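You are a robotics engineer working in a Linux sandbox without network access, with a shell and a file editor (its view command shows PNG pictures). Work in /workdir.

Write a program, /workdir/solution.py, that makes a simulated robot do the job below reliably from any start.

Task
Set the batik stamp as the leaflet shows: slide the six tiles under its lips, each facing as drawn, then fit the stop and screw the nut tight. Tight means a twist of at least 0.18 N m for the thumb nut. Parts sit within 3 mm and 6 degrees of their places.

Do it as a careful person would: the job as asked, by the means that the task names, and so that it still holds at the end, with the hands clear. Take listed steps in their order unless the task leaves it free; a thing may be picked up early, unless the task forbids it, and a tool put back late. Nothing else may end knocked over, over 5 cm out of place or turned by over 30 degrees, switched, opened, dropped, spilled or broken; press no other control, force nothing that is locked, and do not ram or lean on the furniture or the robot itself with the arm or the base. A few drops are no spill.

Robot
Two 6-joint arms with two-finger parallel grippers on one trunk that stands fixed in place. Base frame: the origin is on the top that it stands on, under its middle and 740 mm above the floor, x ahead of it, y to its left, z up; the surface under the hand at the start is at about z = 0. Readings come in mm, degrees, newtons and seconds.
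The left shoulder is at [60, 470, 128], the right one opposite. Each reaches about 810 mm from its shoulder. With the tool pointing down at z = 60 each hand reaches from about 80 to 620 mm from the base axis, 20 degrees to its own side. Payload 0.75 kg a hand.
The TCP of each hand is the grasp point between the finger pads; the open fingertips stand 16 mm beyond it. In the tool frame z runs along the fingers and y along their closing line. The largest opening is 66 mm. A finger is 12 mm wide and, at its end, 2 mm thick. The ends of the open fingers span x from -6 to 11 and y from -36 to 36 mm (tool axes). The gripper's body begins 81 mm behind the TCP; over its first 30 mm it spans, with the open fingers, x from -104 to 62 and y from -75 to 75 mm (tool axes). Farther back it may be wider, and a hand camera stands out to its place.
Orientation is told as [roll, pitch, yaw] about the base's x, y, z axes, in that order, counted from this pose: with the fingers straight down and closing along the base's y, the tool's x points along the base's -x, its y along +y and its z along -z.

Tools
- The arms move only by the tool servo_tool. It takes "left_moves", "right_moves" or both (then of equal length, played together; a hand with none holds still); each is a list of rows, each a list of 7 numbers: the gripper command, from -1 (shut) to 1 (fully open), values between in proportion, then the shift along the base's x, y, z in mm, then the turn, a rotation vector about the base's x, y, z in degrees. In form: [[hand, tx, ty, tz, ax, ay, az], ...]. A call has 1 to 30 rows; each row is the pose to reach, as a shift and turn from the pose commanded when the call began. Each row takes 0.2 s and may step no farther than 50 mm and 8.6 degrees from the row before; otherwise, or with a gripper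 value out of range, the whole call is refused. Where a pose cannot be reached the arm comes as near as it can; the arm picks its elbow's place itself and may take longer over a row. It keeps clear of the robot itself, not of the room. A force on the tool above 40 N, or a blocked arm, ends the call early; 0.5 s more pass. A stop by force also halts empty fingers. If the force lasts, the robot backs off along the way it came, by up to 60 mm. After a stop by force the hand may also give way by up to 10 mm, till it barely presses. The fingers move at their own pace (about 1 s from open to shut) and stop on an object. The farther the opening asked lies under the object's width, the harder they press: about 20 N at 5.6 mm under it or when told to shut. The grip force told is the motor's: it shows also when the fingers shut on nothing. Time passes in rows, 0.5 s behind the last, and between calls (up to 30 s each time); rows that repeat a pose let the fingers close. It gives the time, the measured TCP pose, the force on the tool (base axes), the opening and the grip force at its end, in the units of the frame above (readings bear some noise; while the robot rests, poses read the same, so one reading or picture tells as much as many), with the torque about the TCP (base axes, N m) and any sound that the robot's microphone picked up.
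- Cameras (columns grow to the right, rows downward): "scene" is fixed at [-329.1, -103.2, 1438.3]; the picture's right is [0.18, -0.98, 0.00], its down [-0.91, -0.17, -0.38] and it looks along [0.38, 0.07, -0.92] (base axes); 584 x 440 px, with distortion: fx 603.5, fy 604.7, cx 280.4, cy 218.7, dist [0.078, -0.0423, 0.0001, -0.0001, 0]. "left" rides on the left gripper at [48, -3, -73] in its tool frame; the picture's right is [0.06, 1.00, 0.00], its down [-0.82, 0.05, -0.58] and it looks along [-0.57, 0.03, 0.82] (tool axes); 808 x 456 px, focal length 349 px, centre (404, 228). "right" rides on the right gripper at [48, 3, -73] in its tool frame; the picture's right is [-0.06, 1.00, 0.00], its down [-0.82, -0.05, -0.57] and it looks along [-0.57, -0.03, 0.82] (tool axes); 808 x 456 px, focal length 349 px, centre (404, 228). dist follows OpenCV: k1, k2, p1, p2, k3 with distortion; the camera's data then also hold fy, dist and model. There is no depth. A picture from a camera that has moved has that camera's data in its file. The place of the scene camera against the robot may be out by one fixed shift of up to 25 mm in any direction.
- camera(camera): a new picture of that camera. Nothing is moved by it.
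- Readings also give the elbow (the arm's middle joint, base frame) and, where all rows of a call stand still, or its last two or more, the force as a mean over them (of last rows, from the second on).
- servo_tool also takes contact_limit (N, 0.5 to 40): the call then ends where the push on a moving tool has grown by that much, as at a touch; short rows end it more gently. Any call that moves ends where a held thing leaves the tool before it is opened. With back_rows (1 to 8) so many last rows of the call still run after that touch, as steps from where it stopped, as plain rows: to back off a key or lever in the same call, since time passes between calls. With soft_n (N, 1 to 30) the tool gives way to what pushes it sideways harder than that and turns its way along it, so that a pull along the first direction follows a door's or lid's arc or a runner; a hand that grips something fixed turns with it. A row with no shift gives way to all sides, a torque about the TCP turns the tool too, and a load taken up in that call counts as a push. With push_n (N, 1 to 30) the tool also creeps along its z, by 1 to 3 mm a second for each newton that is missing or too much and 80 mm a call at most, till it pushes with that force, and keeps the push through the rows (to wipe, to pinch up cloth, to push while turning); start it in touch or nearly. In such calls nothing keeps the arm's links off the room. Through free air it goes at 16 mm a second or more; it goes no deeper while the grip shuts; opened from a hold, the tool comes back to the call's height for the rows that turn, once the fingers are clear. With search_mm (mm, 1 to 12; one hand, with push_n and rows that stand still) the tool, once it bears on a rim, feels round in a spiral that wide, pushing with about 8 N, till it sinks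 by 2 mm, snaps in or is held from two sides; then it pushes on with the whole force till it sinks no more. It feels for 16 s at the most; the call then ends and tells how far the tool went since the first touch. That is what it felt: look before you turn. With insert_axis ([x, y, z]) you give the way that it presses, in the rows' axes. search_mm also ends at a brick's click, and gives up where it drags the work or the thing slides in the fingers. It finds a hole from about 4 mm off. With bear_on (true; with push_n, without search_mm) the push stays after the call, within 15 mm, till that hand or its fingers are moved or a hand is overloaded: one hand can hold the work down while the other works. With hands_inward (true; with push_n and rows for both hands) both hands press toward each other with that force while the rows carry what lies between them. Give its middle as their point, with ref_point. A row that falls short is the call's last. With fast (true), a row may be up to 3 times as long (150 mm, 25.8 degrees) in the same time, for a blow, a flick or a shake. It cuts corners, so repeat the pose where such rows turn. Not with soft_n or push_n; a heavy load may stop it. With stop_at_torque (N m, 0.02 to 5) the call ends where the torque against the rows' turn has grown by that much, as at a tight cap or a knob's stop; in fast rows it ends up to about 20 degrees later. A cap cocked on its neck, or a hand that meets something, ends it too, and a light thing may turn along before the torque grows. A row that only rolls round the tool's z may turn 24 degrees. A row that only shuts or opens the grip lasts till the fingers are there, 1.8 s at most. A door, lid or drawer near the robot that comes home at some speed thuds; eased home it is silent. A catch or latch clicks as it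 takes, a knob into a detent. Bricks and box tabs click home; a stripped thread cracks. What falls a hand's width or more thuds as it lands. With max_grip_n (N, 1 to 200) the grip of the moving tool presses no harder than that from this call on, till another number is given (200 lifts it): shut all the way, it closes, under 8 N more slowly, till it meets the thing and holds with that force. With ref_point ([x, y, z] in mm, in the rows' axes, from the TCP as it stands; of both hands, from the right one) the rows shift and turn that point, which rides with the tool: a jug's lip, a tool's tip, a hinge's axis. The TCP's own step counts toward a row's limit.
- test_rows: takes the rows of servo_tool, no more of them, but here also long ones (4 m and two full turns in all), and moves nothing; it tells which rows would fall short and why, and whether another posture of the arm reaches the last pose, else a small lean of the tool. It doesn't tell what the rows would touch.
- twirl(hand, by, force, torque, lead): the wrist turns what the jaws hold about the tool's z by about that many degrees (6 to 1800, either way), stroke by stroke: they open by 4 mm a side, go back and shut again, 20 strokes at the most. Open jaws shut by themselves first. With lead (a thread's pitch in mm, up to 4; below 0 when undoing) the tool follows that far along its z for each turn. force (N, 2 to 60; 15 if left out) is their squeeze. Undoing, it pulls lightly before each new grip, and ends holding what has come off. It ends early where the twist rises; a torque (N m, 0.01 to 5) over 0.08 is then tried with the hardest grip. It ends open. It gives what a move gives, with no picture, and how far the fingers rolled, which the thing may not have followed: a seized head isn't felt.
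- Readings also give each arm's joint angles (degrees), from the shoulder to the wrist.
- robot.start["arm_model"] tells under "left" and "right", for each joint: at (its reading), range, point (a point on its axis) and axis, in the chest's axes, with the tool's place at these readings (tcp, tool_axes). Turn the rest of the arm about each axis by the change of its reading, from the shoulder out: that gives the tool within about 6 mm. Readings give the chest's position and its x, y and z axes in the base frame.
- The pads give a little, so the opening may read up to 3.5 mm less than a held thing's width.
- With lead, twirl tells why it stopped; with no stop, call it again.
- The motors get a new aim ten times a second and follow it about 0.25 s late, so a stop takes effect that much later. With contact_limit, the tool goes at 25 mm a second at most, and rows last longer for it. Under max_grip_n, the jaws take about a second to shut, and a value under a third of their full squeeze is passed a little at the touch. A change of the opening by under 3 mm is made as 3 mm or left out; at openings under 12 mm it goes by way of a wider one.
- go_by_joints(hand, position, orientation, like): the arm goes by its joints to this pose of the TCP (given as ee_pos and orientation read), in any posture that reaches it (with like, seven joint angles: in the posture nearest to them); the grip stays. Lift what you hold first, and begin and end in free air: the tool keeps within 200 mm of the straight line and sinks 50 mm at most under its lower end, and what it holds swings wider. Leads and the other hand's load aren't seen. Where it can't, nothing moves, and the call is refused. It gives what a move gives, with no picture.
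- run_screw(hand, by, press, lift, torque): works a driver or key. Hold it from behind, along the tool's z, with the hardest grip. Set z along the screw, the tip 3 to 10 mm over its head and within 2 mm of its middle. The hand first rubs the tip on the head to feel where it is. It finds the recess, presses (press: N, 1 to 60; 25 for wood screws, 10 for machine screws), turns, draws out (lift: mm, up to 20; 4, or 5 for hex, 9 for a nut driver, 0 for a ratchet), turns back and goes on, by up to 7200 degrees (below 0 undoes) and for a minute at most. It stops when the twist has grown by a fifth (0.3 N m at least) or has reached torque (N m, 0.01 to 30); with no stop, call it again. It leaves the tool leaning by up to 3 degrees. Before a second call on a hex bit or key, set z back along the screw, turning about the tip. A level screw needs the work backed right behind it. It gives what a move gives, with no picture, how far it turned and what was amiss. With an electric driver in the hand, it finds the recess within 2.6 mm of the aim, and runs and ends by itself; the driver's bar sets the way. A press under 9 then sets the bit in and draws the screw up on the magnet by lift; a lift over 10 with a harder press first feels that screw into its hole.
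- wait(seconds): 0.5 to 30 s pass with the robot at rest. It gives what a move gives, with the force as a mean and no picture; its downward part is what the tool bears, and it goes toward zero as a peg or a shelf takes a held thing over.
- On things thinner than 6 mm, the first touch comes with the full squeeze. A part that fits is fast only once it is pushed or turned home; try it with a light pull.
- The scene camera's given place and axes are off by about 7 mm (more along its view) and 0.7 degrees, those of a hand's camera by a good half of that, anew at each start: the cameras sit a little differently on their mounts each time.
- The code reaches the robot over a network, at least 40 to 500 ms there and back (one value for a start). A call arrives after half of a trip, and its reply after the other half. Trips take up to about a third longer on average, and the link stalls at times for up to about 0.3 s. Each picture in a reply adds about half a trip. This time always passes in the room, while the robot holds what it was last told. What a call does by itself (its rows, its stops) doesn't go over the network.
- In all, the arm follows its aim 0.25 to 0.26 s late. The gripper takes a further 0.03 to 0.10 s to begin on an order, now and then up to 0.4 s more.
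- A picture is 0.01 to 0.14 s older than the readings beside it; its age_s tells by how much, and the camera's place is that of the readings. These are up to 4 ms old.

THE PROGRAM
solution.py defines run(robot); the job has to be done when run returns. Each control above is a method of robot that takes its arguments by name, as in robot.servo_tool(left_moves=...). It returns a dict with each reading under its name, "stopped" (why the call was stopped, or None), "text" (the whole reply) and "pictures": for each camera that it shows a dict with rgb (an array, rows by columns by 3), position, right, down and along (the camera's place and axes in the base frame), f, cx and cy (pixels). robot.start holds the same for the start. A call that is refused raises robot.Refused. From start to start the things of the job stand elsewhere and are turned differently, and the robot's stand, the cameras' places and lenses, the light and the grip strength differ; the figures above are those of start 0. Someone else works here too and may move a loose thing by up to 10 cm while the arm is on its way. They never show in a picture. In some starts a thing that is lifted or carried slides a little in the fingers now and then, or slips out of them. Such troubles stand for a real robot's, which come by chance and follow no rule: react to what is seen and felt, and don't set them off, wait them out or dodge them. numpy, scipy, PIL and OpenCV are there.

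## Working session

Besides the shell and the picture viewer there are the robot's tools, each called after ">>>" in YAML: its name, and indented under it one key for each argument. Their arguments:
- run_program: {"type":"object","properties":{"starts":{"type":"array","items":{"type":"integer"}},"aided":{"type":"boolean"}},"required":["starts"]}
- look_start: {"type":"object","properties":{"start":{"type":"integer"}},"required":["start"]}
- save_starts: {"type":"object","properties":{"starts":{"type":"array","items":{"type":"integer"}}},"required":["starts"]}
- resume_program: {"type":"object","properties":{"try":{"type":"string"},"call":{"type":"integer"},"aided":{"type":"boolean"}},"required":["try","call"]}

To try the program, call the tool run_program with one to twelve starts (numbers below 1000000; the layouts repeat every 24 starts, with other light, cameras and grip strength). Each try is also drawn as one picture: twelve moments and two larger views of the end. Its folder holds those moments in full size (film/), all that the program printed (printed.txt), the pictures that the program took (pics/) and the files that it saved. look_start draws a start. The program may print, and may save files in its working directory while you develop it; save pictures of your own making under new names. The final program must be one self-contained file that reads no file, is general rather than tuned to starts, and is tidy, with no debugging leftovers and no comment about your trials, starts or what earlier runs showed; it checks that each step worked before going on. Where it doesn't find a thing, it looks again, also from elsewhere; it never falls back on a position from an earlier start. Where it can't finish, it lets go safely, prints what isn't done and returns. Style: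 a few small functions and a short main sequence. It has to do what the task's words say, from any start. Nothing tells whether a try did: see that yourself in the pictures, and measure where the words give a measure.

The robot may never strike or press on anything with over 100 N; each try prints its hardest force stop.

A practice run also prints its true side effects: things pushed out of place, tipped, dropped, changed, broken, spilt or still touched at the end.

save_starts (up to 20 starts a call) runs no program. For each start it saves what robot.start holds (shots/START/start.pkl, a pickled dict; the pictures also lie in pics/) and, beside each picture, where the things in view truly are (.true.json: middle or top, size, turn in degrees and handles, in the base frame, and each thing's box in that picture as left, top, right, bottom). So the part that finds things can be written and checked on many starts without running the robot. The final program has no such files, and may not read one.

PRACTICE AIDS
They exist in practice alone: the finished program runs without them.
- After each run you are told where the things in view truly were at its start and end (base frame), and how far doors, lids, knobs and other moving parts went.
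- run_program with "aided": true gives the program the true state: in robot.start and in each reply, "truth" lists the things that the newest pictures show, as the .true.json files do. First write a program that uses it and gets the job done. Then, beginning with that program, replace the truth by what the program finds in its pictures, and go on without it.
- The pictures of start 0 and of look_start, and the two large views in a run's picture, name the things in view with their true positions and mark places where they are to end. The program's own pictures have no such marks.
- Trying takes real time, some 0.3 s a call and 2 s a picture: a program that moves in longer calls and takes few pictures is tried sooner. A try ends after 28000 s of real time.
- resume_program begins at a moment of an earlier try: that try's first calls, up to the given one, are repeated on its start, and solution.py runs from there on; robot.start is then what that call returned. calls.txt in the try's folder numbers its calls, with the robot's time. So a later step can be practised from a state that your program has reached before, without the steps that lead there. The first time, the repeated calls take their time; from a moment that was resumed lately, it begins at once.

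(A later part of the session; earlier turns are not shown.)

>>> run_program:
  starts: [0,2,11,12,7,8,1,3,5,10]

```text
start 0: the program ran to its end; ended at 271 s after 161 calls; force stops 0; side effects: none; picture: runs/024_start0/film.png
truly, at the start (base frame, mm): shoot tile middle [65.0, 247.0, 15.0], turned -8.0 degrees; flower tile middle [240.0, 226.0, 15.0], turned -4.0 degrees; fish tile middle [290.0, 484.0, 15.0], turned 5.0 degrees; fish tile middle [128.0, -95.0, 15.0], turned 3.0 degrees; flower tile middle [203.0, 298.0, 15.0], turned 169.0 degrees; shoot tile middle [107.0, 317.0, 15.0], turned -168.0 degrees; end stop middle [359.0, -185.0, 5.0], turned -108.0 degrees; thumb nut middle [274.0, 50.0, 7.0], turned -84.0 degrees; leaflet middle [423.0, 192.0, 133.0], turned -84.0 degrees
truly, at the end (base frame, mm): shoot tile middle [65.0, 247.0, 15.0], turned -8.0 degrees; flower tile middle [240.0, 226.0, 15.0], turned -4.0 degrees; fish tile middle [290.0, 484.0, 15.0], turned 5.0 degrees; fish tile middle [128.0, -95.0, 15.0], turned 3.0 degrees; flower tile middle [140.0, 53.0, 81.0], turned -90.0 degrees; shoot tile middle [140.0, 83.0, 81.0], turned -90.0 degrees; end stop middle [359.0, -185.0, 5.0], turned -108.0 degrees; thumb nut middle [274.0, 50.0, 7.0], turned -84.0 degrees; leaflet middle [423.0, 192.0, 133.0], turned -84.0 degrees; stamp back middle [140.0, 100.0, 49.0], turned -90.0 degrees
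DROPPED side
Trouble in set_tile: provoked drop

start 2: the program ran to its end; ended at 431 s after 217 calls; force stops 0; side effects: none; picture: runs/024_start2/film.png
truly, at the start (base frame, mm): shoot tile middle [479.0, -56.0, 15.0], turned -144.0 degrees; flower tile middle [477.0, 297.0, 15.0], turned 166.0 degrees; fish tile middle [356.0, -127.0, 15.0], turned -157.0 degrees; fish tile middle [202.0, 369.0, 15.0], turned 108.0 degrees; flower tile middle [550.0, -190.0, 15.0], turned -121.0 degrees; shoot tile middle [516.0, -122.0, 15.0], turned -128.0 degrees; end stop middle [477.0, 175.0, 5.0], turned -20.0 degrees; thumb nut middle [352.0, 457.0, 7.0], turned 87.0 degrees; stamp back middle [360.0, 100.0, 49.0], turned 90.0 degrees; leaflet middle [174.0, 6.0, 133.0], turned 86.0 degrees
truly, at the end (base frame, mm): shoot tile middle [361.0, 115.0, 81.0], turned 90.0 degrees; flower tile middle [361.0, 145.0, 81.0], turned 90.0 degrees; fish tile middle [356.0, -127.0, 15.0], turned -157.0 degrees; fish tile middle [202.0, 369.0, 15.0], turned 108.0 degrees; flower tile middle [479.0, 58.0, 17.0], turned 131.0 degrees; shoot tile middle [516.0, -122.0, 15.0], turned -128.0 degrees; end stop middle [477.0, 175.0, 5.0], turned -20.0 degrees; thumb nut middle [352.0, 457.0, 7.0], turned 87.0 degrees
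DROPPED side
Trouble in set_tile: provoked drop
Trouble in set_tile: the left arm did not get there (stopped in row 6 (left hand): the held thing left the tool; the commanded pose is now the measured one)

start 11: the program ran to its end; ended at 231 s after 140 calls; force stops 0; side effects: none; picture: runs/024_start11/film.png
truly, at the start (base frame, mm): shoot tile middle [224.0, -74.0, 15.0], turned 108.0 degrees; flower tile middle [200.0, -327.0, 15.0], turned -64.0 degrees; fish tile middle [178.0, 324.0, 15.0], turned -13.0 degrees; fish tile middle [195.0, -249.0, 15.0], turned 4.0 degrees; flower tile middle [130.0, 172.0, 15.0], turned 58.0 degrees; shoot tile middle [254.0, 142.0, 15.0], turned 4.0 degrees; end stop middle [276.0, -225.0, 5.0], turned 95.0 degrees; thumb nut middle [-7.0, -315.0, 7.0], turned 24.0 degrees; leaflet middle [413.0, 24.0, 133.0], turned -91.0 degrees; stamp back middle [140.0, 0.0, 49.0], turned -90.0 degrees
truly, at the end (base frame, mm): shoot tile middle [140.0, -15.0, 81.0], turned -90.0 degrees; flower tile middle [140.0, -45.0, 81.0], turned 90.0 degrees; fish tile middle [178.0, 324.0, 15.0], turned -13.0 degrees; fish tile middle [195.0, -249.0, 15.0], turned 4.0 degrees; flower tile middle [130.0, 172.0, 15.0], turned 58.0 degrees; shoot tile middle [254.0, 142.0, 15.0], turned 4.0 degrees; end stop middle [276.0, -225.0, 5.0], turned 95.0 degrees; thumb nut middle [-7.0, -315.0, 7.0], turned 24.0 degrees
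DROPPED flange
Trouble in set_tile: provoked drop

start 12: the program ran to its end; ended at 206 s after 110 calls; force stops 0; side effects: none; picture: runs/024_start12/film.png
truly, at the start (base frame, mm): shoot tile middle [88.0, 323.0, 15.0], turned -2.0 degrees; flower tile middle [157.0, -324.0, 15.0], turned -28.0 degrees; fish tile middle [262.0, 154.0, 15.0], turned -94.0 degrees; fish tile middle [22.0, -230.0, 15.0], turned -83.0 degrees; flower tile middle [25.0, 216.0, 15.0], turned 95.0 degrees; shoot tile middle [277.0, 256.0, 15.0], turned 141.0 degrees; end stop middle [287.0, -436.0, 5.0], turned -175.0 degrees; thumb nut middle [58.0, -170.0, 7.0], turned 40.0 degrees; stamp back middle [140.0, 0.0, 49.0], turned -90.0 degrees; leaflet middle [348.0, -109.0, 133.0], turned -102.0 degrees
truly, at the end (base frame, mm): shoot tile middle [88.0, 323.0, 15.0], turned -2.0 degrees; flower tile middle [139.0, -47.0, 81.0], turned -90.0 degrees; fish tile middle [262.0, 154.0, 15.0], turned -94.0 degrees; fish tile middle [22.0, -230.0, 15.0], turned -83.0 degrees; flower tile middle [25.0, 216.0, 15.0], turned 95.0 degrees; shoot tile middle [140.0, -17.0, 81.0], turned -90.0 degrees; end stop middle [287.0, -436.0, 5.0], turned -175.0 degrees; thumb nut middle [58.0, -170.0, 7.0], turned 40.0 degrees; leaflet middle [348.0, -109.0, 133.0], turned -102.0 degrees

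start 7: the program ran to its end; ended at 314 s after 154 calls; force stops 0; side effects: none; picture: runs/024_start7/film.png
truly, at the start (base frame, mm): shoot tile middle [244.0, 337.0, 15.0], turned 104.0 degrees; flower tile middle [265.0, -231.0, 15.0], turned -159.0 degrees; fish tile middle [216.0, 77.0, 15.0], turned 156.0 degrees; fish tile middle [49.0, -180.0, 15.0], turned -72.0 degrees; flower tile middle [18.0, 241.0, 15.0], turned 126.0 degrees; shoot tile middle [-19.0, 178.0, 15.0], turned 154.0 degrees; end stop middle [156.0, -350.0, 5.0], turned 148.0 degrees; thumb nut middle [131.0, -190.0, 7.0], turned 88.0 degrees; leaflet middle [427.0, 56.0, 133.0], turned -87.0 degrees
truly, at the end (base frame, mm): shoot tile middle [244.0, 337.0, 15.0], turned 104.0 degrees; flower tile middle [140.0, -45.0, 81.0], turned 90.0 degrees; fish tile middle [216.0, 77.0, 15.0], turned 156.0 degrees; fish tile middle [49.0, -180.0, 15.0], turned -72.0 degrees; flower tile middle [18.0, 241.0, 15.0], turned 126.0 degrees; shoot tile middle [140.0, -15.0, 81.0], turned -90.0 degrees; end stop middle [156.0, -350.0, 5.0], turned 148.0 degrees; thumb nut middle [131.0, -190.0, 7.0], turned 88.0 degrees
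DROPPED high
Trouble in set_tile: provoked drop

start 8: the program ran to its end; ended at 315 s after 187 calls; force stops 0; side effects: none; picture: runs/024_start8/film.png
truly, at the start (base frame, mm): shoot tile middle [274.0, 132.0, 15.0], turned -89.0 degrees; flower tile middle [22.0, -306.0, 15.0], turned -167.0 degrees; fish tile middle [11.0, 235.0, 15.0], turned -58.0 degrees; fish tile middle [150.0, -115.0, 15.0], turned -118.0 degrees; flower tile middle [109.0, 297.0, 15.0], turned 74.0 degrees; shoot tile middle [192.0, 271.0, 15.0], turned -76.0 degrees; end stop middle [141.0, -225.0, 5.0], turned -125.0 degrees; thumb nut middle [240.0, -80.0, 7.0], turned -133.0 degrees; leaflet middle [446.0, 104.0, 133.0], turned -82.0 degrees
truly, at the end (base frame, mm): shoot tile middle [140.0, 82.0, 81.0], turned -91.0 degrees; flower tile middle [140.0, 51.0, 81.0], turned -91.0 degrees; fish tile middle [11.0, 235.0, 15.0], turned -58.0 degrees; fish tile middle [150.0, -115.0, 15.0], turned -118.0 degrees; flower tile middle [176.0, 359.0, 15.0], turned -116.0 degrees; shoot tile middle [192.0, 271.0, 15.0], turned -76.0 degrees; end stop middle [141.0, -225.0, 5.0], turned -125.0 degrees; thumb nut middle [240.0, -80.0, 7.0], turned -133.0 degrees; stamp back middle [140.0, 100.0, 49.0], turned -90.0 degrees
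DROPPED high
Trouble in set_tile: provoked drop

start 1: the program ran to its end; ended at 233 s after 134 calls; force stops 0; side effects: none; picture: runs/024_start1/film.png
truly, at the start (base frame, mm): shoot tile middle [235.0, -65.0, 15.0], turned -3.0 degrees; flower tile middle [44.0, -175.0, 15.0], turned 35.0 degrees; fish tile middle [205.0, 114.0, 15.0], turned 74.0 degrees; fish tile middle [240.0, -172.0, 15.0], turned -93.0 degrees; flower tile middle [183.0, 264.0, 15.0], turned -146.0 degrees; shoot tile middle [339.0, 185.0, 15.0], turned -48.0 degrees; end stop middle [354.0, -401.0, 5.0], turned -134.0 degrees; thumb nut middle [259.0, -338.0, 7.0], turned 62.0 degrees; leaflet middle [400.0, -100.0, 133.0], turned -92.0 degrees; stamp back middle [140.0, -100.0, 49.0], turned -90.0 degrees
truly, at the end (base frame, mm): shoot tile middle [141.0, -116.0, 81.0], turned -90.0 degrees; flower tile middle [141.0, -146.0, 81.0], turned 90.0 degrees; fish tile middle [205.0, 114.0, 15.0], turned 74.0 degrees; fish tile middle [240.0, -172.0, 15.0], turned -93.0 degrees; flower tile middle [183.0, 264.0, 15.0], turned -146.0 degrees; shoot tile middle [339.0, 185.0, 15.0], turned -48.0 degrees; end stop middle [354.0, -401.0, 5.0], turned -134.0 degrees; thumb nut middle [259.0, -338.0, 7.0], turned 62.0 degrees; stamp back middle [140.0, -100.0, 49.0], turned -90.0 degrees; leaflet middle [400.0, -100.0, 133.0], turned -92.0 degrees
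DROPPED stamp
Trouble in set_tile: provoked drop
Trouble in set_tile: the flower tile is stuck under the lips

start 3: the program ran to its end; ended at 211 s after 123 calls; force stops 0; side effects: none; picture: runs/024_start3/film.png
truly, at the start (base frame, mm): shoot tile middle [225.0, 336.0, 15.0], turned 15.0 degrees; flower tile middle [279.0, -211.0, 15.0], turned 9.0 degrees; fish tile middle [53.0, 162.0, 15.0], turned 156.0 degrees; fish tile middle [104.0, -112.0, 15.0], turned 42.0 degrees; flower tile middle [98.0, 270.0, 15.0], turned 20.0 degrees; shoot tile middle [221.0, 209.0, 15.0], turned 169.0 degrees; end stop middle [257.0, 39.0, 5.0], turned -62.0 degrees; thumb nut middle [188.0, -98.0, 7.0], turned -30.0 degrees; leaflet middle [421.0, 112.0, 133.0], turned -94.0 degrees; stamp back middle [140.0, 100.0, 49.0], turned -90.0 degrees
truly, at the end (base frame, mm): shoot tile middle [225.0, 336.0, 15.0], turned 15.0 degrees; flower tile middle [141.0, 55.0, 81.0], turned 90.0 degrees; fish tile middle [53.0, 162.0, 15.0], turned 156.0 degrees; fish tile middle [104.0, -112.0, 15.0], turned 42.0 degrees; flower tile middle [98.0, 270.0, 15.0], turned 20.0 degrees; shoot tile middle [140.0, 85.0, 81.0], turned -90.0 degrees; end stop middle [257.0, 39.0, 5.0], turned -62.0 degrees; thumb nut middle [188.0, -98.0, 7.0], turned -30.0 degrees; stamp back middle [140.0, 100.0, 49.0], turned -90.0 degrees
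DROPPED stamp
Trouble in set_tile: provoked drop

start 5: the program ran to its end; ended at 286 s after 177 calls; force stops 0; side effects: none; picture: runs/024_start5/film.png
truly, at the start (base frame, mm): shoot tile middle [132.0, 163.0, 15.0], turned 64.0 degrees; flower tile middle [10.0, -146.0, 15.0], turned -166.0 degrees; fish tile middle [287.0, -103.0, 15.0], turned -51.0 degrees; fish tile middle [285.0, -230.0, 15.0], turned 160.0 degrees; flower tile middle [96.0, 103.0, 15.0], turned 60.0 degrees; shoot tile middle [-34.0, 152.0, 15.0], turned 157.0 degrees; end stop middle [32.0, -320.0, 5.0], turned 68.0 degrees; thumb nut middle [68.0, -160.0, 7.0], turned 23.0 degrees; leaflet middle [444.0, -149.0, 133.0], turned -85.0 degrees; stamp back middle [140.0, -100.0, 49.0], turned -90.0 degrees
truly, at the end (base frame, mm): shoot tile middle [140.0, -118.0, 81.0], turned -90.0 degrees; flower tile middle [141.0, -148.0, 81.0], turned -90.0 degrees; fish tile middle [287.0, -103.0, 15.0], turned -51.0 degrees; fish tile middle [285.0, -230.0, 15.0], turned 160.0 degrees; flower tile middle [96.0, 103.0, 15.0], turned 60.0 degrees; shoot tile middle [-34.0, 152.0, 15.0], turned 157.0 degrees; end stop middle [32.0, -320.0, 5.0], turned 68.0 degrees; thumb nut middle [68.0, -160.0, 7.0], turned 23.0 degrees; stamp back middle [140.0, -100.0, 49.0], turned -90.0 degrees; leaflet middle [444.0, -149.0, 133.0], turned -85.0 degrees
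DROPPED hover
Trouble in set_tile: provoked drop

start 10: the program ran to its end; ended at 208 s after 130 calls; force stops 0; side effects: none; picture: runs/024_start10/film.png
truly, at the start (base frame, mm): shoot tile middle [151.0, 212.0, 15.0], turned -138.0 degrees; flower tile middle [218.0, -257.0, 15.0], turned 116.0 degrees; fish tile middle [217.0, -9.0, 15.0], turned 63.0 degrees; fish tile middle [233.0, -180.0, 15.0], turned 8.0 degrees; flower tile middle [138.0, 303.0, 15.0], turned 1.0 degrees; shoot tile middle [223.0, 118.0, 15.0], turned -85.0 degrees; end stop middle [410.0, -379.0, 5.0], turned -175.0 degrees; thumb nut middle [46.0, -302.0, 7.0], turned -44.0 degrees; leaflet middle [441.0, -79.0, 133.0], turned -81.0 degrees; stamp back middle [140.0, -100.0, 49.0], turned -90.0 degrees
truly, at the end (base frame, mm): shoot tile middle [151.0, 212.0, 15.0], turned -138.0 degrees; flower tile middle [140.0, -146.0, 81.0], turned 89.0 degrees; fish tile middle [217.0, -9.0, 15.0], turned 63.0 degrees; fish tile middle [233.0, -180.0, 15.0], turned 8.0 degrees; flower tile middle [138.0, 303.0, 15.0], turned 1.0 degrees; shoot tile middle [140.0, -116.0, 81.0], turned -91.0 degrees; end stop middle [410.0, -379.0, 5.0], turned -175.0 degrees; thumb nut middle [46.0, -302.0, 7.0], turned -44.0 degrees; stamp back middle [140.0, -100.0, 49.0], turned -90.0 degrees
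DROPPED hover
Trouble in set_tile: provoked drop
```

```bash
cd /workdir && ls && wc -l src/*
```

```text
body.pkl
build.py
cams.pkl
crop.py
dev
ed.py
fobs.pkl
layouts.pkl
lib.py
mont.py
old
ov.py
pics
resume.py
runs
scams.pkl
shots
show.py
sim.py
solution.py
src
start0
summ.py
t1.py
t10.py
t11.py
t12.py
t13.py
t14.py
t15.py
t16.py
t17.py
t2.py
t3.py
t4.py
t5.py
t6.py
t7.py
t8.py
t9.py
v
  105 src/a_geom.py
  157 src/b_shapes.py
  178 src/c_view.py
  157 src/d_arm.py
  108 src/e_bench.py
  182 src/f_plan.py
  225 src/g_look.py
  301 src/h_job.py
 1413 total
```

```bash
cd /workdir && cat src/a_geom.py src/b_shapes.py src/c_view.py
```

```text
"""Sets the batik stamp: six tiles under the lips, then the stop, then the thumb nut.

The hand cameras measure the stamp, the fingers and each part by fitting their outlines. These
measurements also calibrate the arms. Lengths are in mm, poses are 4 x 4 matrices.
"""
import functools
import itertools
from dataclasses import dataclass, replace

import cv2
import numpy as np
from numpy.linalg import inv, norm
from scipy.spatial.transform import Rotation

# Heights over the table and places along the stamp, from its middle toward the stud.
FLOOR, RAIL_TOP, STOP_TOP, THREAD_TOP, STUD_TOP = 67.0, 71.0, 76.5, 82.0, 87.0
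END_WALL, SEAT, ENTRY, STUD = -117.0, 48.0, 83.0, 105.0
TILE, HOLE = 30.0, 12.0
SHOULDER = {"left": np.array([60.0, 470.0, 128.0]), "right": np.array([60.0, -470.0, 128.0])}
UPPER_ARM, CRANK, FOREARM, HAND, TIP = np.hypot(60, 300), np.arctan2(60, 300), 300.0, 199.8, 16.0
LIMITS = np.array([[-170, -100, 24, -170, 13, -173], [170, 68, 172, 170, 121, 173]])


class Failed(Exception):
    """A step did not work."""


# ---------------------------------------------------------------- poses and kinematics

def shift(x=0.0, y=0.0, z=0.0):
    pose = np.eye(4)
    pose[:3, 3] = x, y, z
    return pose


def turn(axis, degrees):
    pose = np.eye(4)
    i, j = {"x": (1, 2), "y": (2, 0), "z": (0, 1)}[axis]
    c, s = np.cos(np.radians(degrees)), np.sin(np.radians(degrees))
    pose[i, i], pose[i, j], pose[j, i], pose[j, j] = c, -s, s, c
    return pose


def flat(x, y, yaw, z=0.0):
    return shift(x, y, z) @ turn("z", yaw)


def yaw_of(pose):
    return np.degrees(np.arctan2(pose[1, 0], pose[0, 0]))


def apply(pose, points):
    return np.asarray(points, float) @ pose[:3, :3].T + pose[:3, 3]


def as_pose(step):
    """The pose of a shift and a rotation vector in degrees."""
    pose = shift(*step[:3])
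    pose[:3, :3] = cv2.Rodrigues(np.radians(step[3:]))[0]
    return pose


def as_step(pose):
    return np.r_[pose[:3, 3], Rotation.from_matrix(pose[:3, :3]).as_rotvec(degrees=True)]


DOWN = turn("y", 180)


def links(side, q):
    """The elbow's, the wrist's and the tool's pose at joint angles q."""
    upper = shift(*SHOULDER[side]) @ turn("z", q[0]) @ turn("y", q[1])
    elbow = upper @ shift(UPPER_ARM * np.sin(CRANK), 0, UPPER_ARM * np.cos(CRANK)) @ turn("y", q[2])
    wrist = elbow @ shift(z=FOREARM) @ turn("z", q[3]) @ turn("y", q[4])
    return elbow, wrist, wrist @ turn("z", q[5]) @ shift(z=HAND)


def forward(side, q):
    return links(side, q)[2]


def inverse(side, pose):
    """The joint angles, elbow up, that give a tool pose; NaN where it is out of reach."""
    wrist = apply(pose, (0, 0, -HAND)) - SHOULDER[side]
    far = norm(wrist)
    if not 60 < far < UPPER_ARM + FOREARM:
        return np.full(6, np.nan)
    waist = np.arctan2(wrist[1], wrist[0])
    lift = np.arccos((UPPER_ARM**2 + far**2 - FOREARM**2) / (2 * UPPER_ARM * far))
    bend = np.arccos((UPPER_ARM**2 + FOREARM**2 - far**2) / (2 * UPPER_ARM * FOREARM))
    q = np.degrees([waist, np.arctan2(norm(wrist[:2]), wrist[2]) - lift - CRANK, np.pi - bend + CRANK])
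    m = (turn("z", q[0]) @ turn("y", q[1] + q[2])).T @ pose
    return np.r_[q, np.degrees([np.arctan2(m[1, 2], m[0, 2]), np.arccos(np.clip(m[2, 2], -1, 1)),
                                np.arctan2(m[2, 1], -m[2, 0])])]


def within_limits(q, margin=0.0):
    return (q > LIMITS[0] + margin).all() and (q < LIMITS[1] - margin).all()


def slopes(function, x, step=1e-3):
    """The Jacobian of a function at x."""
    here = function(x)
    return np.array([function(x + step * unit) - here for unit in np.eye(len(x))]).T / step


# ---------------------------------------------------------------- models of the things

UP = np.array([0.0, 0.0, 1.0])
# Weights of red, green and blue that are larger on the thing than next to it.
BRASS, COPPER, STEEL, RED, BLACK = (0, 1, -1), (1, 0, -1), (-1, 0, 1), (1, -1, 0), (-0.33, -0.33, -0.33)


class Shape:
    """Samples along edges. One shows where its own face looks at the camera and the other doesn't."""

    def __init__(self, rows):
        self.points, self.along, self.own, self.other, self.colour = np.array(rows, float).swapaxes(0, 1)
        self.black = (self.colour == BLACK).all(1).any()


def edge(a, b, colour, own=UP, other=None, pitch=1.5):
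    """The samples from a to b, with the own face on their left."""
    a, b = np.array(a, float), np.array(b, float)
    length = norm(b - a)
    count = max(1, int(length / pitch))
    other = -np.asarray(own) if other is None else other
    return [(a + (b - a) * (i + 1) / (count + 1), (b - a) / length, own, other, colour) for i in range(count)]


def twin_edges(a, b, *how):
    """An edge and its mirror image across y = 0."""
    return edge(a, b, *how) + edge(np.multiply(b, (1, -1, 1)), np.multiply(a, (1, -1, 1)), *how)


def ring(corners, z, colour, pitch=1.5):
    """The rim of a level face whose corners run anticlockwise."""
    return [row for a, b in zip(corners, np.roll(corners, -1, 0))
            for row in edge((*a, z), (*b, z), colour, pitch=pitch)]


def prism(corners, low, high, colour, pitch=1.5):
    """The silhouette of an upright convex prism."""
    rows, after = [], np.roll(corners, -1, 0)
    faces = [np.r_[b[1] - a[1], a[0] - b[0], 0] for a, b in zip(corners, after)]
    for i, (a, b) in enumerate(zip(corners, after)):
        for start, end, own, other in (((*a, high), (*b, high), UP, faces[i]),
                                       ((*a, low), (*b, low), faces[i], -UP),
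                                       ((*a, high), (*a, low), faces[i], faces[i - 1])):
            rows += edge(start, end, colour, own, other, pitch) + edge(end, start, colour, other, own, pitch)
    return rows


def oblong(x, y, cut=0.0):
    corners = [(x, y - cut), (x - cut, y), (cut - x, y), (-x, y - cut)] if cut else [(x, y), (-x, y)]
    return corners + [(-a, -b) for a, b in corners]


def oval(x, a, b, yaw=0, count=14):
    angles = np.linspace(0, 2 * np.pi, count, endpoint=False)
    a, b = np.array([a, b]) / np.cos(np.pi / count)
    return apply(turn("z", yaw), np.c_[x + a * np.cos(angles), b * np.sin(angles), 0 * angles])[:, :2]


def stamp_shape(start):
    """The brass end wall, rails and lips and the stud, from a place along the stamp on."""
    rows = ring([(END_WALL, -26), (END_WALL, 26), (-125, 26), (-125, -26)], 75, BRASS, 2)
    rows += prism(oval(STUD, 3, 3, count=16), FLOOR, STUD_TOP - 1.5, STEEL)
    rail = [(68, 21.1, RAIL_TOP), (125, 21.1, RAIL_TOP), (125, 26, RAIL_TOP), (68, 26, RAIL_TOP)]
    lip = [(-114, 15.4, 73.2), (60.1, 15.4, 73.2), (64.1, 16.6, 73.2), (64.1, 21, 73.2)]
    for a, b in (*zip(rail, rail[1:]), *zip(lip, lip[1:]), ((63, 26, 73.2), (-114, 26, 73.2))):
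        rows += twin_edges(a, b, BRASS, UP, -UP, 0.7 if norm(np.subtract(a, b)) < 9 else 2)
    return Shape([row for row in rows if row[0][0] > start])


def finger_shape():
    """The ends of the fully open fingers, in the tool's frame."""
    lines = [((-1.6, 33, TIP), (-6.9, 33.5, -10)), ((8.4, 33, TIP), (-1.6, 33, TIP)), ((11.1, 43.7, 0), (8.4, 34, TIP))]
    return Shape([row for a, b in lines for row in twin_edges(a, b, BLACK, -UP)])


def tile_shape(paint, rims):
    """A painted block on a brass foot, with a raised copper design."""
    design = [row for rim in rims for row in ring(np.array(rim), 29, COPPER, 1.0)]
    return Shape(prism(oblong(15, 20, 2), 0, 3, BRASS, 2.5) + prism(oblong(14.65, 14.65), 3, 26, paint) + design)


def nut_shape():
    """A twelve-pointed star of two hexagons over a hidden collar, with a dark hole."""
    star = [row for yaw in (0, 30) for row in prism(oval(0, 11.26, 11.26, yaw, 6), 3, 13, BLACK, 1.2)]
    hole = ring(oval(0, 3.18, 3.18, count=20)[::-1], 13, np.negative(BLACK))
    return Shape([row for row in star if norm(row[0][:2]) > 11.7 and not row[1][2]] + hole)


@dataclass(frozen=True, eq=False)
class Kind:
    """A kind of part: how it looks, how it is gripped and how it can lie."""
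    name: str
    shape: Shape
    colour: tuple                   # hue, its range, least saturation, greatest value; none for black
    alike: int = 360                # the turn after which it is the same again
    half: tuple = (15, 20, 14.5)    # half sizes
    width: float = 30               # between the fingers
    grip_at: float = 12             # height of the fingertips over its foot
    falls: tuple = ((90, 0, 15), (90, 180, 15), (103, 90, 17), (103, 270, 17), (180, 90, 14.5))

    def span(self, grasp):
        """Its width between the fingers of a tool at this pose in its frame."""
        return 2 * self.half[0] if abs(grasp[0, 1]) > 0.7 else self.width

    def fallen(self):
        """Its poses when it has fallen over toward x, each from a lean, a spin and its middle's height."""
        return [shift(z=z) @ turn("y", lean) @ flat(0, 0, spin, -self.half[2]) for lean, spin, z in self.falls]


FISH_RIM = [*np.roll(oval(3.5, 9.5, 6.8, count=20), 9, 0)[:-1], (-13, 8), (-10.5, 0), (-13, -8)]
SHOOT_RIMS = [[(0, 13.3), (-12.2, -12), (12.2, -12)], [(0, 1.8), (4.3, -7), (-4.3, -7)]]
PETALS = [oval(8.3, 4.7, 3.1, yaw, 10) for yaw in range(0, 360, 60)]
STOP_RIMS = prism(oblong(28.7, 19.7, 2), 0, 10, RED) + ring(oval(HOLE, 3.5, 3.5, count=20)[::-1], 10, RED)
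SHOOT = Kind("shoot tile", tile_shape((-1, 1, 0), SHOOT_RIMS), (130, 45, 0.2, 170))
FLOWER = Kind("flower tile", tile_shape((0, -1, 1), PETALS), (275, 28, 0.25, 170), 180)
FISH = Kind("fish tile", tile_shape((-1, 0, 1), [FISH_RIM]), (225, 18, 0.35, 140))
STOP = Kind("stop", Shape(STOP_RIMS), (0, 10, 0.55, 400), 360, (29, 20, 5), 40, 4, ())
NUT = Kind("nut", nut_shape(), (), 30, (13, 13, 6.5), 26, 3, ((90, 0, 12.5),))
TILES = (FLOWER, SHOOT, FISH)
KINDS = (NUT, *TILES, STOP)
STAMP, MOUTH, FINGERS = stamp_shape(-130), stamp_shape(-20), finger_shape()
# The leaflet's design from the closed end on: each tile with its turn against the stamp, whose
# x runs toward the stud. A fish looks along its own x, a shoot points along its own y.
DESIGN = [(SHOOT, 0), (FLOWER, 0), (FISH, 0), (FISH, 180), (FLOWER, 0), (SHOOT, 180)]
LEAFLET_FACE, LEAFLET_BACK = shift(y=-96) @ turn("x", 62.5), shift(y=96) @ turn("x", 102)


def stamp_probes():
    """Points (x, y, z, weight) on the stamp's orange top and around it."""
    along = [(x, y, 70, 1 if abs(y) < 20 else -1) for x in range(-120, 121, 20) for y in (-38, -18, 0, 18, 38)]
    return np.array(along + [(x, y, 70, -2) for x in (-135, 135) for y in (-18, 0, 18)], float)


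def leaflet_probes():
    """Points (x, y, z, weight) on the leaflet's three rows of pictures and on the paper between."""
    spans = [(220, -195, -120), (220, -60, 200), (133, -195, 75), (133, 110, 165),
             (50, -195, -145), (50, -60, 35), (50, 65, 195)]
    rows = [(u, v, 0, 1) for v, a, b in spans for u in np.linspace(a, b, (b - a) // 18 + 1)]
    rows += [(u, v, 0, -0.65) for v in (12, 92, 168, 252) for u in range(-190, 200, 20)]
    rows = np.array(rows + [(u, v, 0, -2) for u, v in ((-118, 50), (50, 50), (195, 133), (-100, 220))])
    return np.c_[apply(LEAFLET_FACE, rows[:, :3]), rows[:, 3]]


@functools.cache
def hand_points(gap):
    """Points on the fingers, the gripper's body and the camera, in the tool's frame."""
    levels = np.array([(16, -2, 9, 2), (0, -7, 12, 11), (-40, -22, 28, 25), (-80, -30, 30, 25)], float)
    points = []
    for z in (16, 8, 0, -10, -20, -30, -42, -55, -68):
        back, front, thick = (np.interp(-z, -levels[:, 0], column) for column in levels.T[1:])
        points += [(x, s * (gap / 2 + y), z) for x in np.linspace(back, front, 3) for y in (0, thick) for s in (-1, 1)]
    points += itertools.product((-30, 0, 30), np.linspace(-75, 75, 7), (-81, -105))
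    points += itertools.product((40, 62), (-12, 12), (-65, -95))
    points += itertools.product((-115, -88, -60), (-25, 0, 25), (-95, -135))
    points += itertools.product((-30, 30), (-30, 30), (-130, -160, -190))
    return np.array(points, float)

# ---------------------------------------------------------------- pictures

@dataclass
class Fit:
    """A thing's pose in the camera, how well its outline matched and the pose's information matrix."""
    pose: np.ndarray
    matched: int
    share: float
    info: np.ndarray

    @property
    def score(self):
        return self.matched * self.share


class View:
    """A picture, balanced so that the grey of the table is 150, with its camera's model."""

    def __init__(self, picture):
        rgb = picture["rgb"].astype(np.float32)
        some = rgb[::5, ::5].reshape(-1, 3)
        top = some.max(1)
        pale = some[(top > 70) & (top < 253) & (some.min(1) > 0.7 * top)]
        grey = np.median(pale, 0) if len(pale) > 50 else np.full(3, 150.0)
        self.rgb = cv2.GaussianBlur(rgb * (150 / grey).astype(np.float32), (0, 0), 0.7)
        self.hue, self.sat, self.value = cv2.split(cv2.cvtColor(self.rgb, cv2.COLOR_RGB2HSV))
        black = ((self.value < 92) & ((self.sat - 0.12) * self.value < 4)).astype(np.uint8)
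        self.black = cv2.morphologyEx(black, cv2.MORPH_OPEN, np.ones((5, 5), np.uint8))
        self.covered = cv2.dilate(self.black, np.ones((7, 7), np.uint8))
        self.lively = cv2.merge([np.minimum(self.value * (1 + 1.5 * self.sat), 135)] * 3)
        self.focal = np.array([picture["f"], picture.get("fy", picture["f"])])
        self.centre = np.array([picture["cx"], picture["cy"]]) - 0.5
        self.k1, self.k2 = picture.get("dist", (0, 0))[:2]
        self.pose = shift(*picture["position"])
        axes = np.array([picture["right"], picture["down"], picture["along"]]).T
        self.pose[:3, :3] = Rotation.from_matrix(axes).as_matrix()

    def bulge(self, rays):
        square = np.minimum((rays**2).sum(-1, keepdims=True), 1.0)
        return 1 + self.k1 * square + self.k2 * square**2

    def pixels(self, points):
        """Where points, given in the camera's frame, are in the picture."""
        rays = points[..., :2] / np.maximum(points[..., 2:], 1.0)
        return rays * self.bulge(rays) * self.focal + self.centre

    def where(self, points):
        """Where points, given in the base frame, are in the picture."""
        return self.pixels(apply(inv(self.pose), points))

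    def on_level(self, pixels, z):
        """The points at height z that these pixels show."""
        rays = (np.asarray(pixels, float) - self.centre) / self.focal
        rays = rays / self.bulge(rays / self.bulge(rays))
        rays = np.concatenate([rays, np.ones_like(rays[..., :1])], -1) @ self.pose[:3, :3].T
        return self.pose[:3, 3] + rays * (z - self.pose[2, 3]) / np.minimum(rays[..., 2:], -1e-3)

    def lookup(self, image, pixels, outside=0):
        column, row = np.moveaxis(np.rint(pixels).astype(int), -1, 0)
        height, width = image.shape[:2]
        inside = (column > 2) & (column < width - 3) & (row > 2) & (row < height - 3)
        return np.where(inside, image[row * inside, column * inside], outside)

    def in_sight(self, shape, pose, blockers):
        """The samples of a shape's outline that the camera can see at this pose."""
        eye = inv(pose)[:3, 3] - shape.points
        seen = ((eye * shape.own).sum(1) > 0) & ((eye * shape.other).sum(1) < 0)
        points = apply(pose, shape.points)
        cover = self.covered * (not shape.black)
        seen &= (points[:, 2] > 20) & (self.lookup(cover, self.pixels(points), 1) == 0)
        return np.flatnonzero(seen & ~hidden(np.zeros(3), points, blockers))

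    def edges(self, shape, chosen, pose, reach):
        """For each chosen sample the best edge within reach pixels: its place, normal and validity."""
        here = self.pixels(apply(pose, shape.points[chosen]))
        along = self.pixels(apply(pose, shape.points[chosen] + 0.1 * shape.along[chosen])) - here
        along /= norm(along, axis=1, keepdims=True) + 1e-9
        out = np.c_[-along[:, 1], along[:, 0]]
        steps = np.arange(-reach - 1, reach + 1.01, 0.5)
        grid = here[:, None] + steps[None, :, None] * out[:, None]
        image = self.lively if shape.black else self.rgb
        colours = sum(cv2.remap(image, (grid + k * along[:, None]).astype(np.float32), None,
                                cv2.INTER_LINEAR, borderMode=cv2.BORDER_REPLICATE) for k in (-1, 0, 1))
        profile = (colours * shape.colour[chosen, None]).sum(2) / 3
        drop, steps = profile[:, :-2] - profile[:, 2:], steps[1:-1]
        peaks = (drop[:, 1:-1] >= drop[:, :-2]) & (drop[:, 1:-1] > drop[:, 2:])
        score = drop[:, 1:-1] * peaks * np.exp(-0.5 * (steps[1:-1] / reach) ** 2)
        best = score.argmax(1) + 1
        a, b, c = (drop[np.arange(len(best)), best + k] for k in (-1, 0, 1))
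        found = here + out * (steps[best] + 0.25 * (a - c) / np.minimum(a - 2 * b + c, -1e-6))[:, None]
        return found, out, score.max(1) > 3.5

    def fit(self, shape, pose, guess, spread, reaches, blockers):
        """Fits a shape's outline from a pose on. The guess is good to spread (mm and degrees, own axes)."""
        prior = np.diag(1 / np.square(np.asarray(spread, float)))
        for reach in reaches:
            chosen = self.in_sight(shape, pose, blockers)
            if len(chosen) < 8:
                return Fit(guess, 0, 0.0, np.zeros((6, 6)))
            found, out, valid = self.edges(shape, chosen, pose, reach)
            points, found, out = shape.points[chosen][valid], found[valid], out[valid]
            for _ in range(3):
                seen = apply(pose, points)
                miss = ((found - self.pixels(seen)) * out).sum(1)
                depth = np.maximum(seen[:, 2:], 1.0)
                pull = np.c_[out, -(out * seen[:, :2]).sum(1)[:, None] / depth] * self.focal[0] / depth
                pull = pull @ pose[:3, :3]
                slope = np.c_[pull, np.radians(np.cross(points, pull))]
                weight = (2.0 / reach / (1 + (4 * miss / reach) ** 2)) ** 2
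                info = slope.T @ (slope * weight[:, None])
                step = slope.T @ (weight * miss) - prior @ as_step(inv(guess) @ pose)
                pose = pose @ as_pose(np.linalg.solve(info + prior, step))
        matched = int((abs(miss) < 0.9).sum())
        return Fit(pose, matched, matched / len(chosen), info)

    def best_fit(self, shape, guesses, spread, reaches=(16, 10, 6, 4, 3, 2, 2), blockers=(), anchored=False):
        """The best fit from several guesses. Anchored, what the picture leaves open stays as in the first."""
        fits = [self.fit(shape, guess, guesses[0] if anchored else guess, spread, reaches, blockers) for guess in guesses]
        return max(fits, key=lambda fit: fit.score)

    def locate(self, probes, mask, cell=5, rim=50):
        """The standing pose at which weighted probes best cover a mask, and how well they do."""
        grid = np.moveaxis(np.mgrid[-550:900:cell, -700:700:cell], 0, -1)
        mask = cv2.GaussianBlur(mask.astype(np.float32), (0, 0), 1.0)
        maps = {z: self.lookup(mask, self.where(np.dstack([grid, np.full(grid.shape[:2], z)])))
                for z in set(probes[:, 2])}
        found = []
        for yaw in range(0, 360, 2):
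            cells = np.rint(apply(turn("z", yaw), probes[:, :3])[:, :2] / cell).astype(int)
            score = sum(weight * maps[z][rim + i:i - rim, rim + j:j - rim]
                        for (i, j), (z, weight) in zip(cells, probes[:, 2:].tolist()))
            i, j = np.unravel_index(score.argmax(), score.shape)
            found.append((flat(*grid[rim + i, rim + j], yaw), score[i, j] / np.maximum(probes[:, 3], 0).sum()))
        return max(found, key=lambda pair: pair[1])

    def orange(self):
        r, g, b = np.moveaxis(self.rgb, -1, 0)
        return (b < 0.55 * r) & (g > 0.38 * r) & (g < 0.9 * r) & (r > 50)

    def printed(self):
        return (self.sat > 0.22) & (self.black == 0)

    def stark(self, outline):
        """Whether a dark patch is a round thing and no shadow."""
        centre, sides, _ = cv2.minAreaRect(outline)
        inner, outer = (np.median(self.lookup(self.value, centre + k * (outline[:, 0] - centre))) for k in (0.6, 1.5))
        return inner < 0.62 * outer and cv2.contourArea(outline) > 0.65 * np.prod(sides)

    def blobs(self, kind, level=0.0):
        """Where at this level there are patches of a kind's colour and size, and how vague each is."""
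        mask = self.black
        if kind.colour:
            hue, hue_range, least, brightest = kind.colour
            near = abs((self.hue - hue + 180) % 360 - 180) < hue_range
            mask = (near & (self.sat > least) & (self.value < brightest) & (self.black == 0)).astype(np.uint8)
            mask = cv2.morphologyEx(mask, cv2.MORPH_CLOSE, np.ones((5, 5), np.uint8))
        for outline in cv2.findContours(mask, cv2.RETR_EXTERNAL, cv2.CHAIN_APPROX_NONE)[0]:
            centre, sides, _ = cv2.minAreaRect(outline)
            spot = self.on_level(centre, level + 1.2 * kind.half[2])
            depth = apply(inv(self.pose), spot)[2]
            sides = (np.array(sides) + 1) * depth / self.focal[0] / kind.width
            if 0 < depth < 720 and sides.min() > 0.55 and 0.8 < sides.max() < 2.2 and (kind.colour or self.stark(outline)):
                cut_off = kind.colour and self.lookup(self.covered, outline[:, 0], 1).mean() > 0.12
                yield spot, max(300, norm(spot - self.pose[:3, 3])) + 300 * bool(cut_off)


def hidden(eye, points, boxes):
    """Which sight lines from the eye to the points pass through one of the boxes (pose, half sizes)."""
    blocked = np.zeros(len(points), bool)
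    for pose, half in boxes:
        start = apply(inv(pose), eye)
        way = apply(inv(pose), points) - start
        way[abs(way) < 1e-6] = 1e-6
        a, b = (-np.asarray(half) - start) / way, (np.asarray(half) - start) / way
        enter, leave = np.minimum(a, b).max(-1), np.maximum(a, b).min(-1)
        blocked |= (enter < leave) & (enter < 1) & (leave > 0)
    return blocked
```

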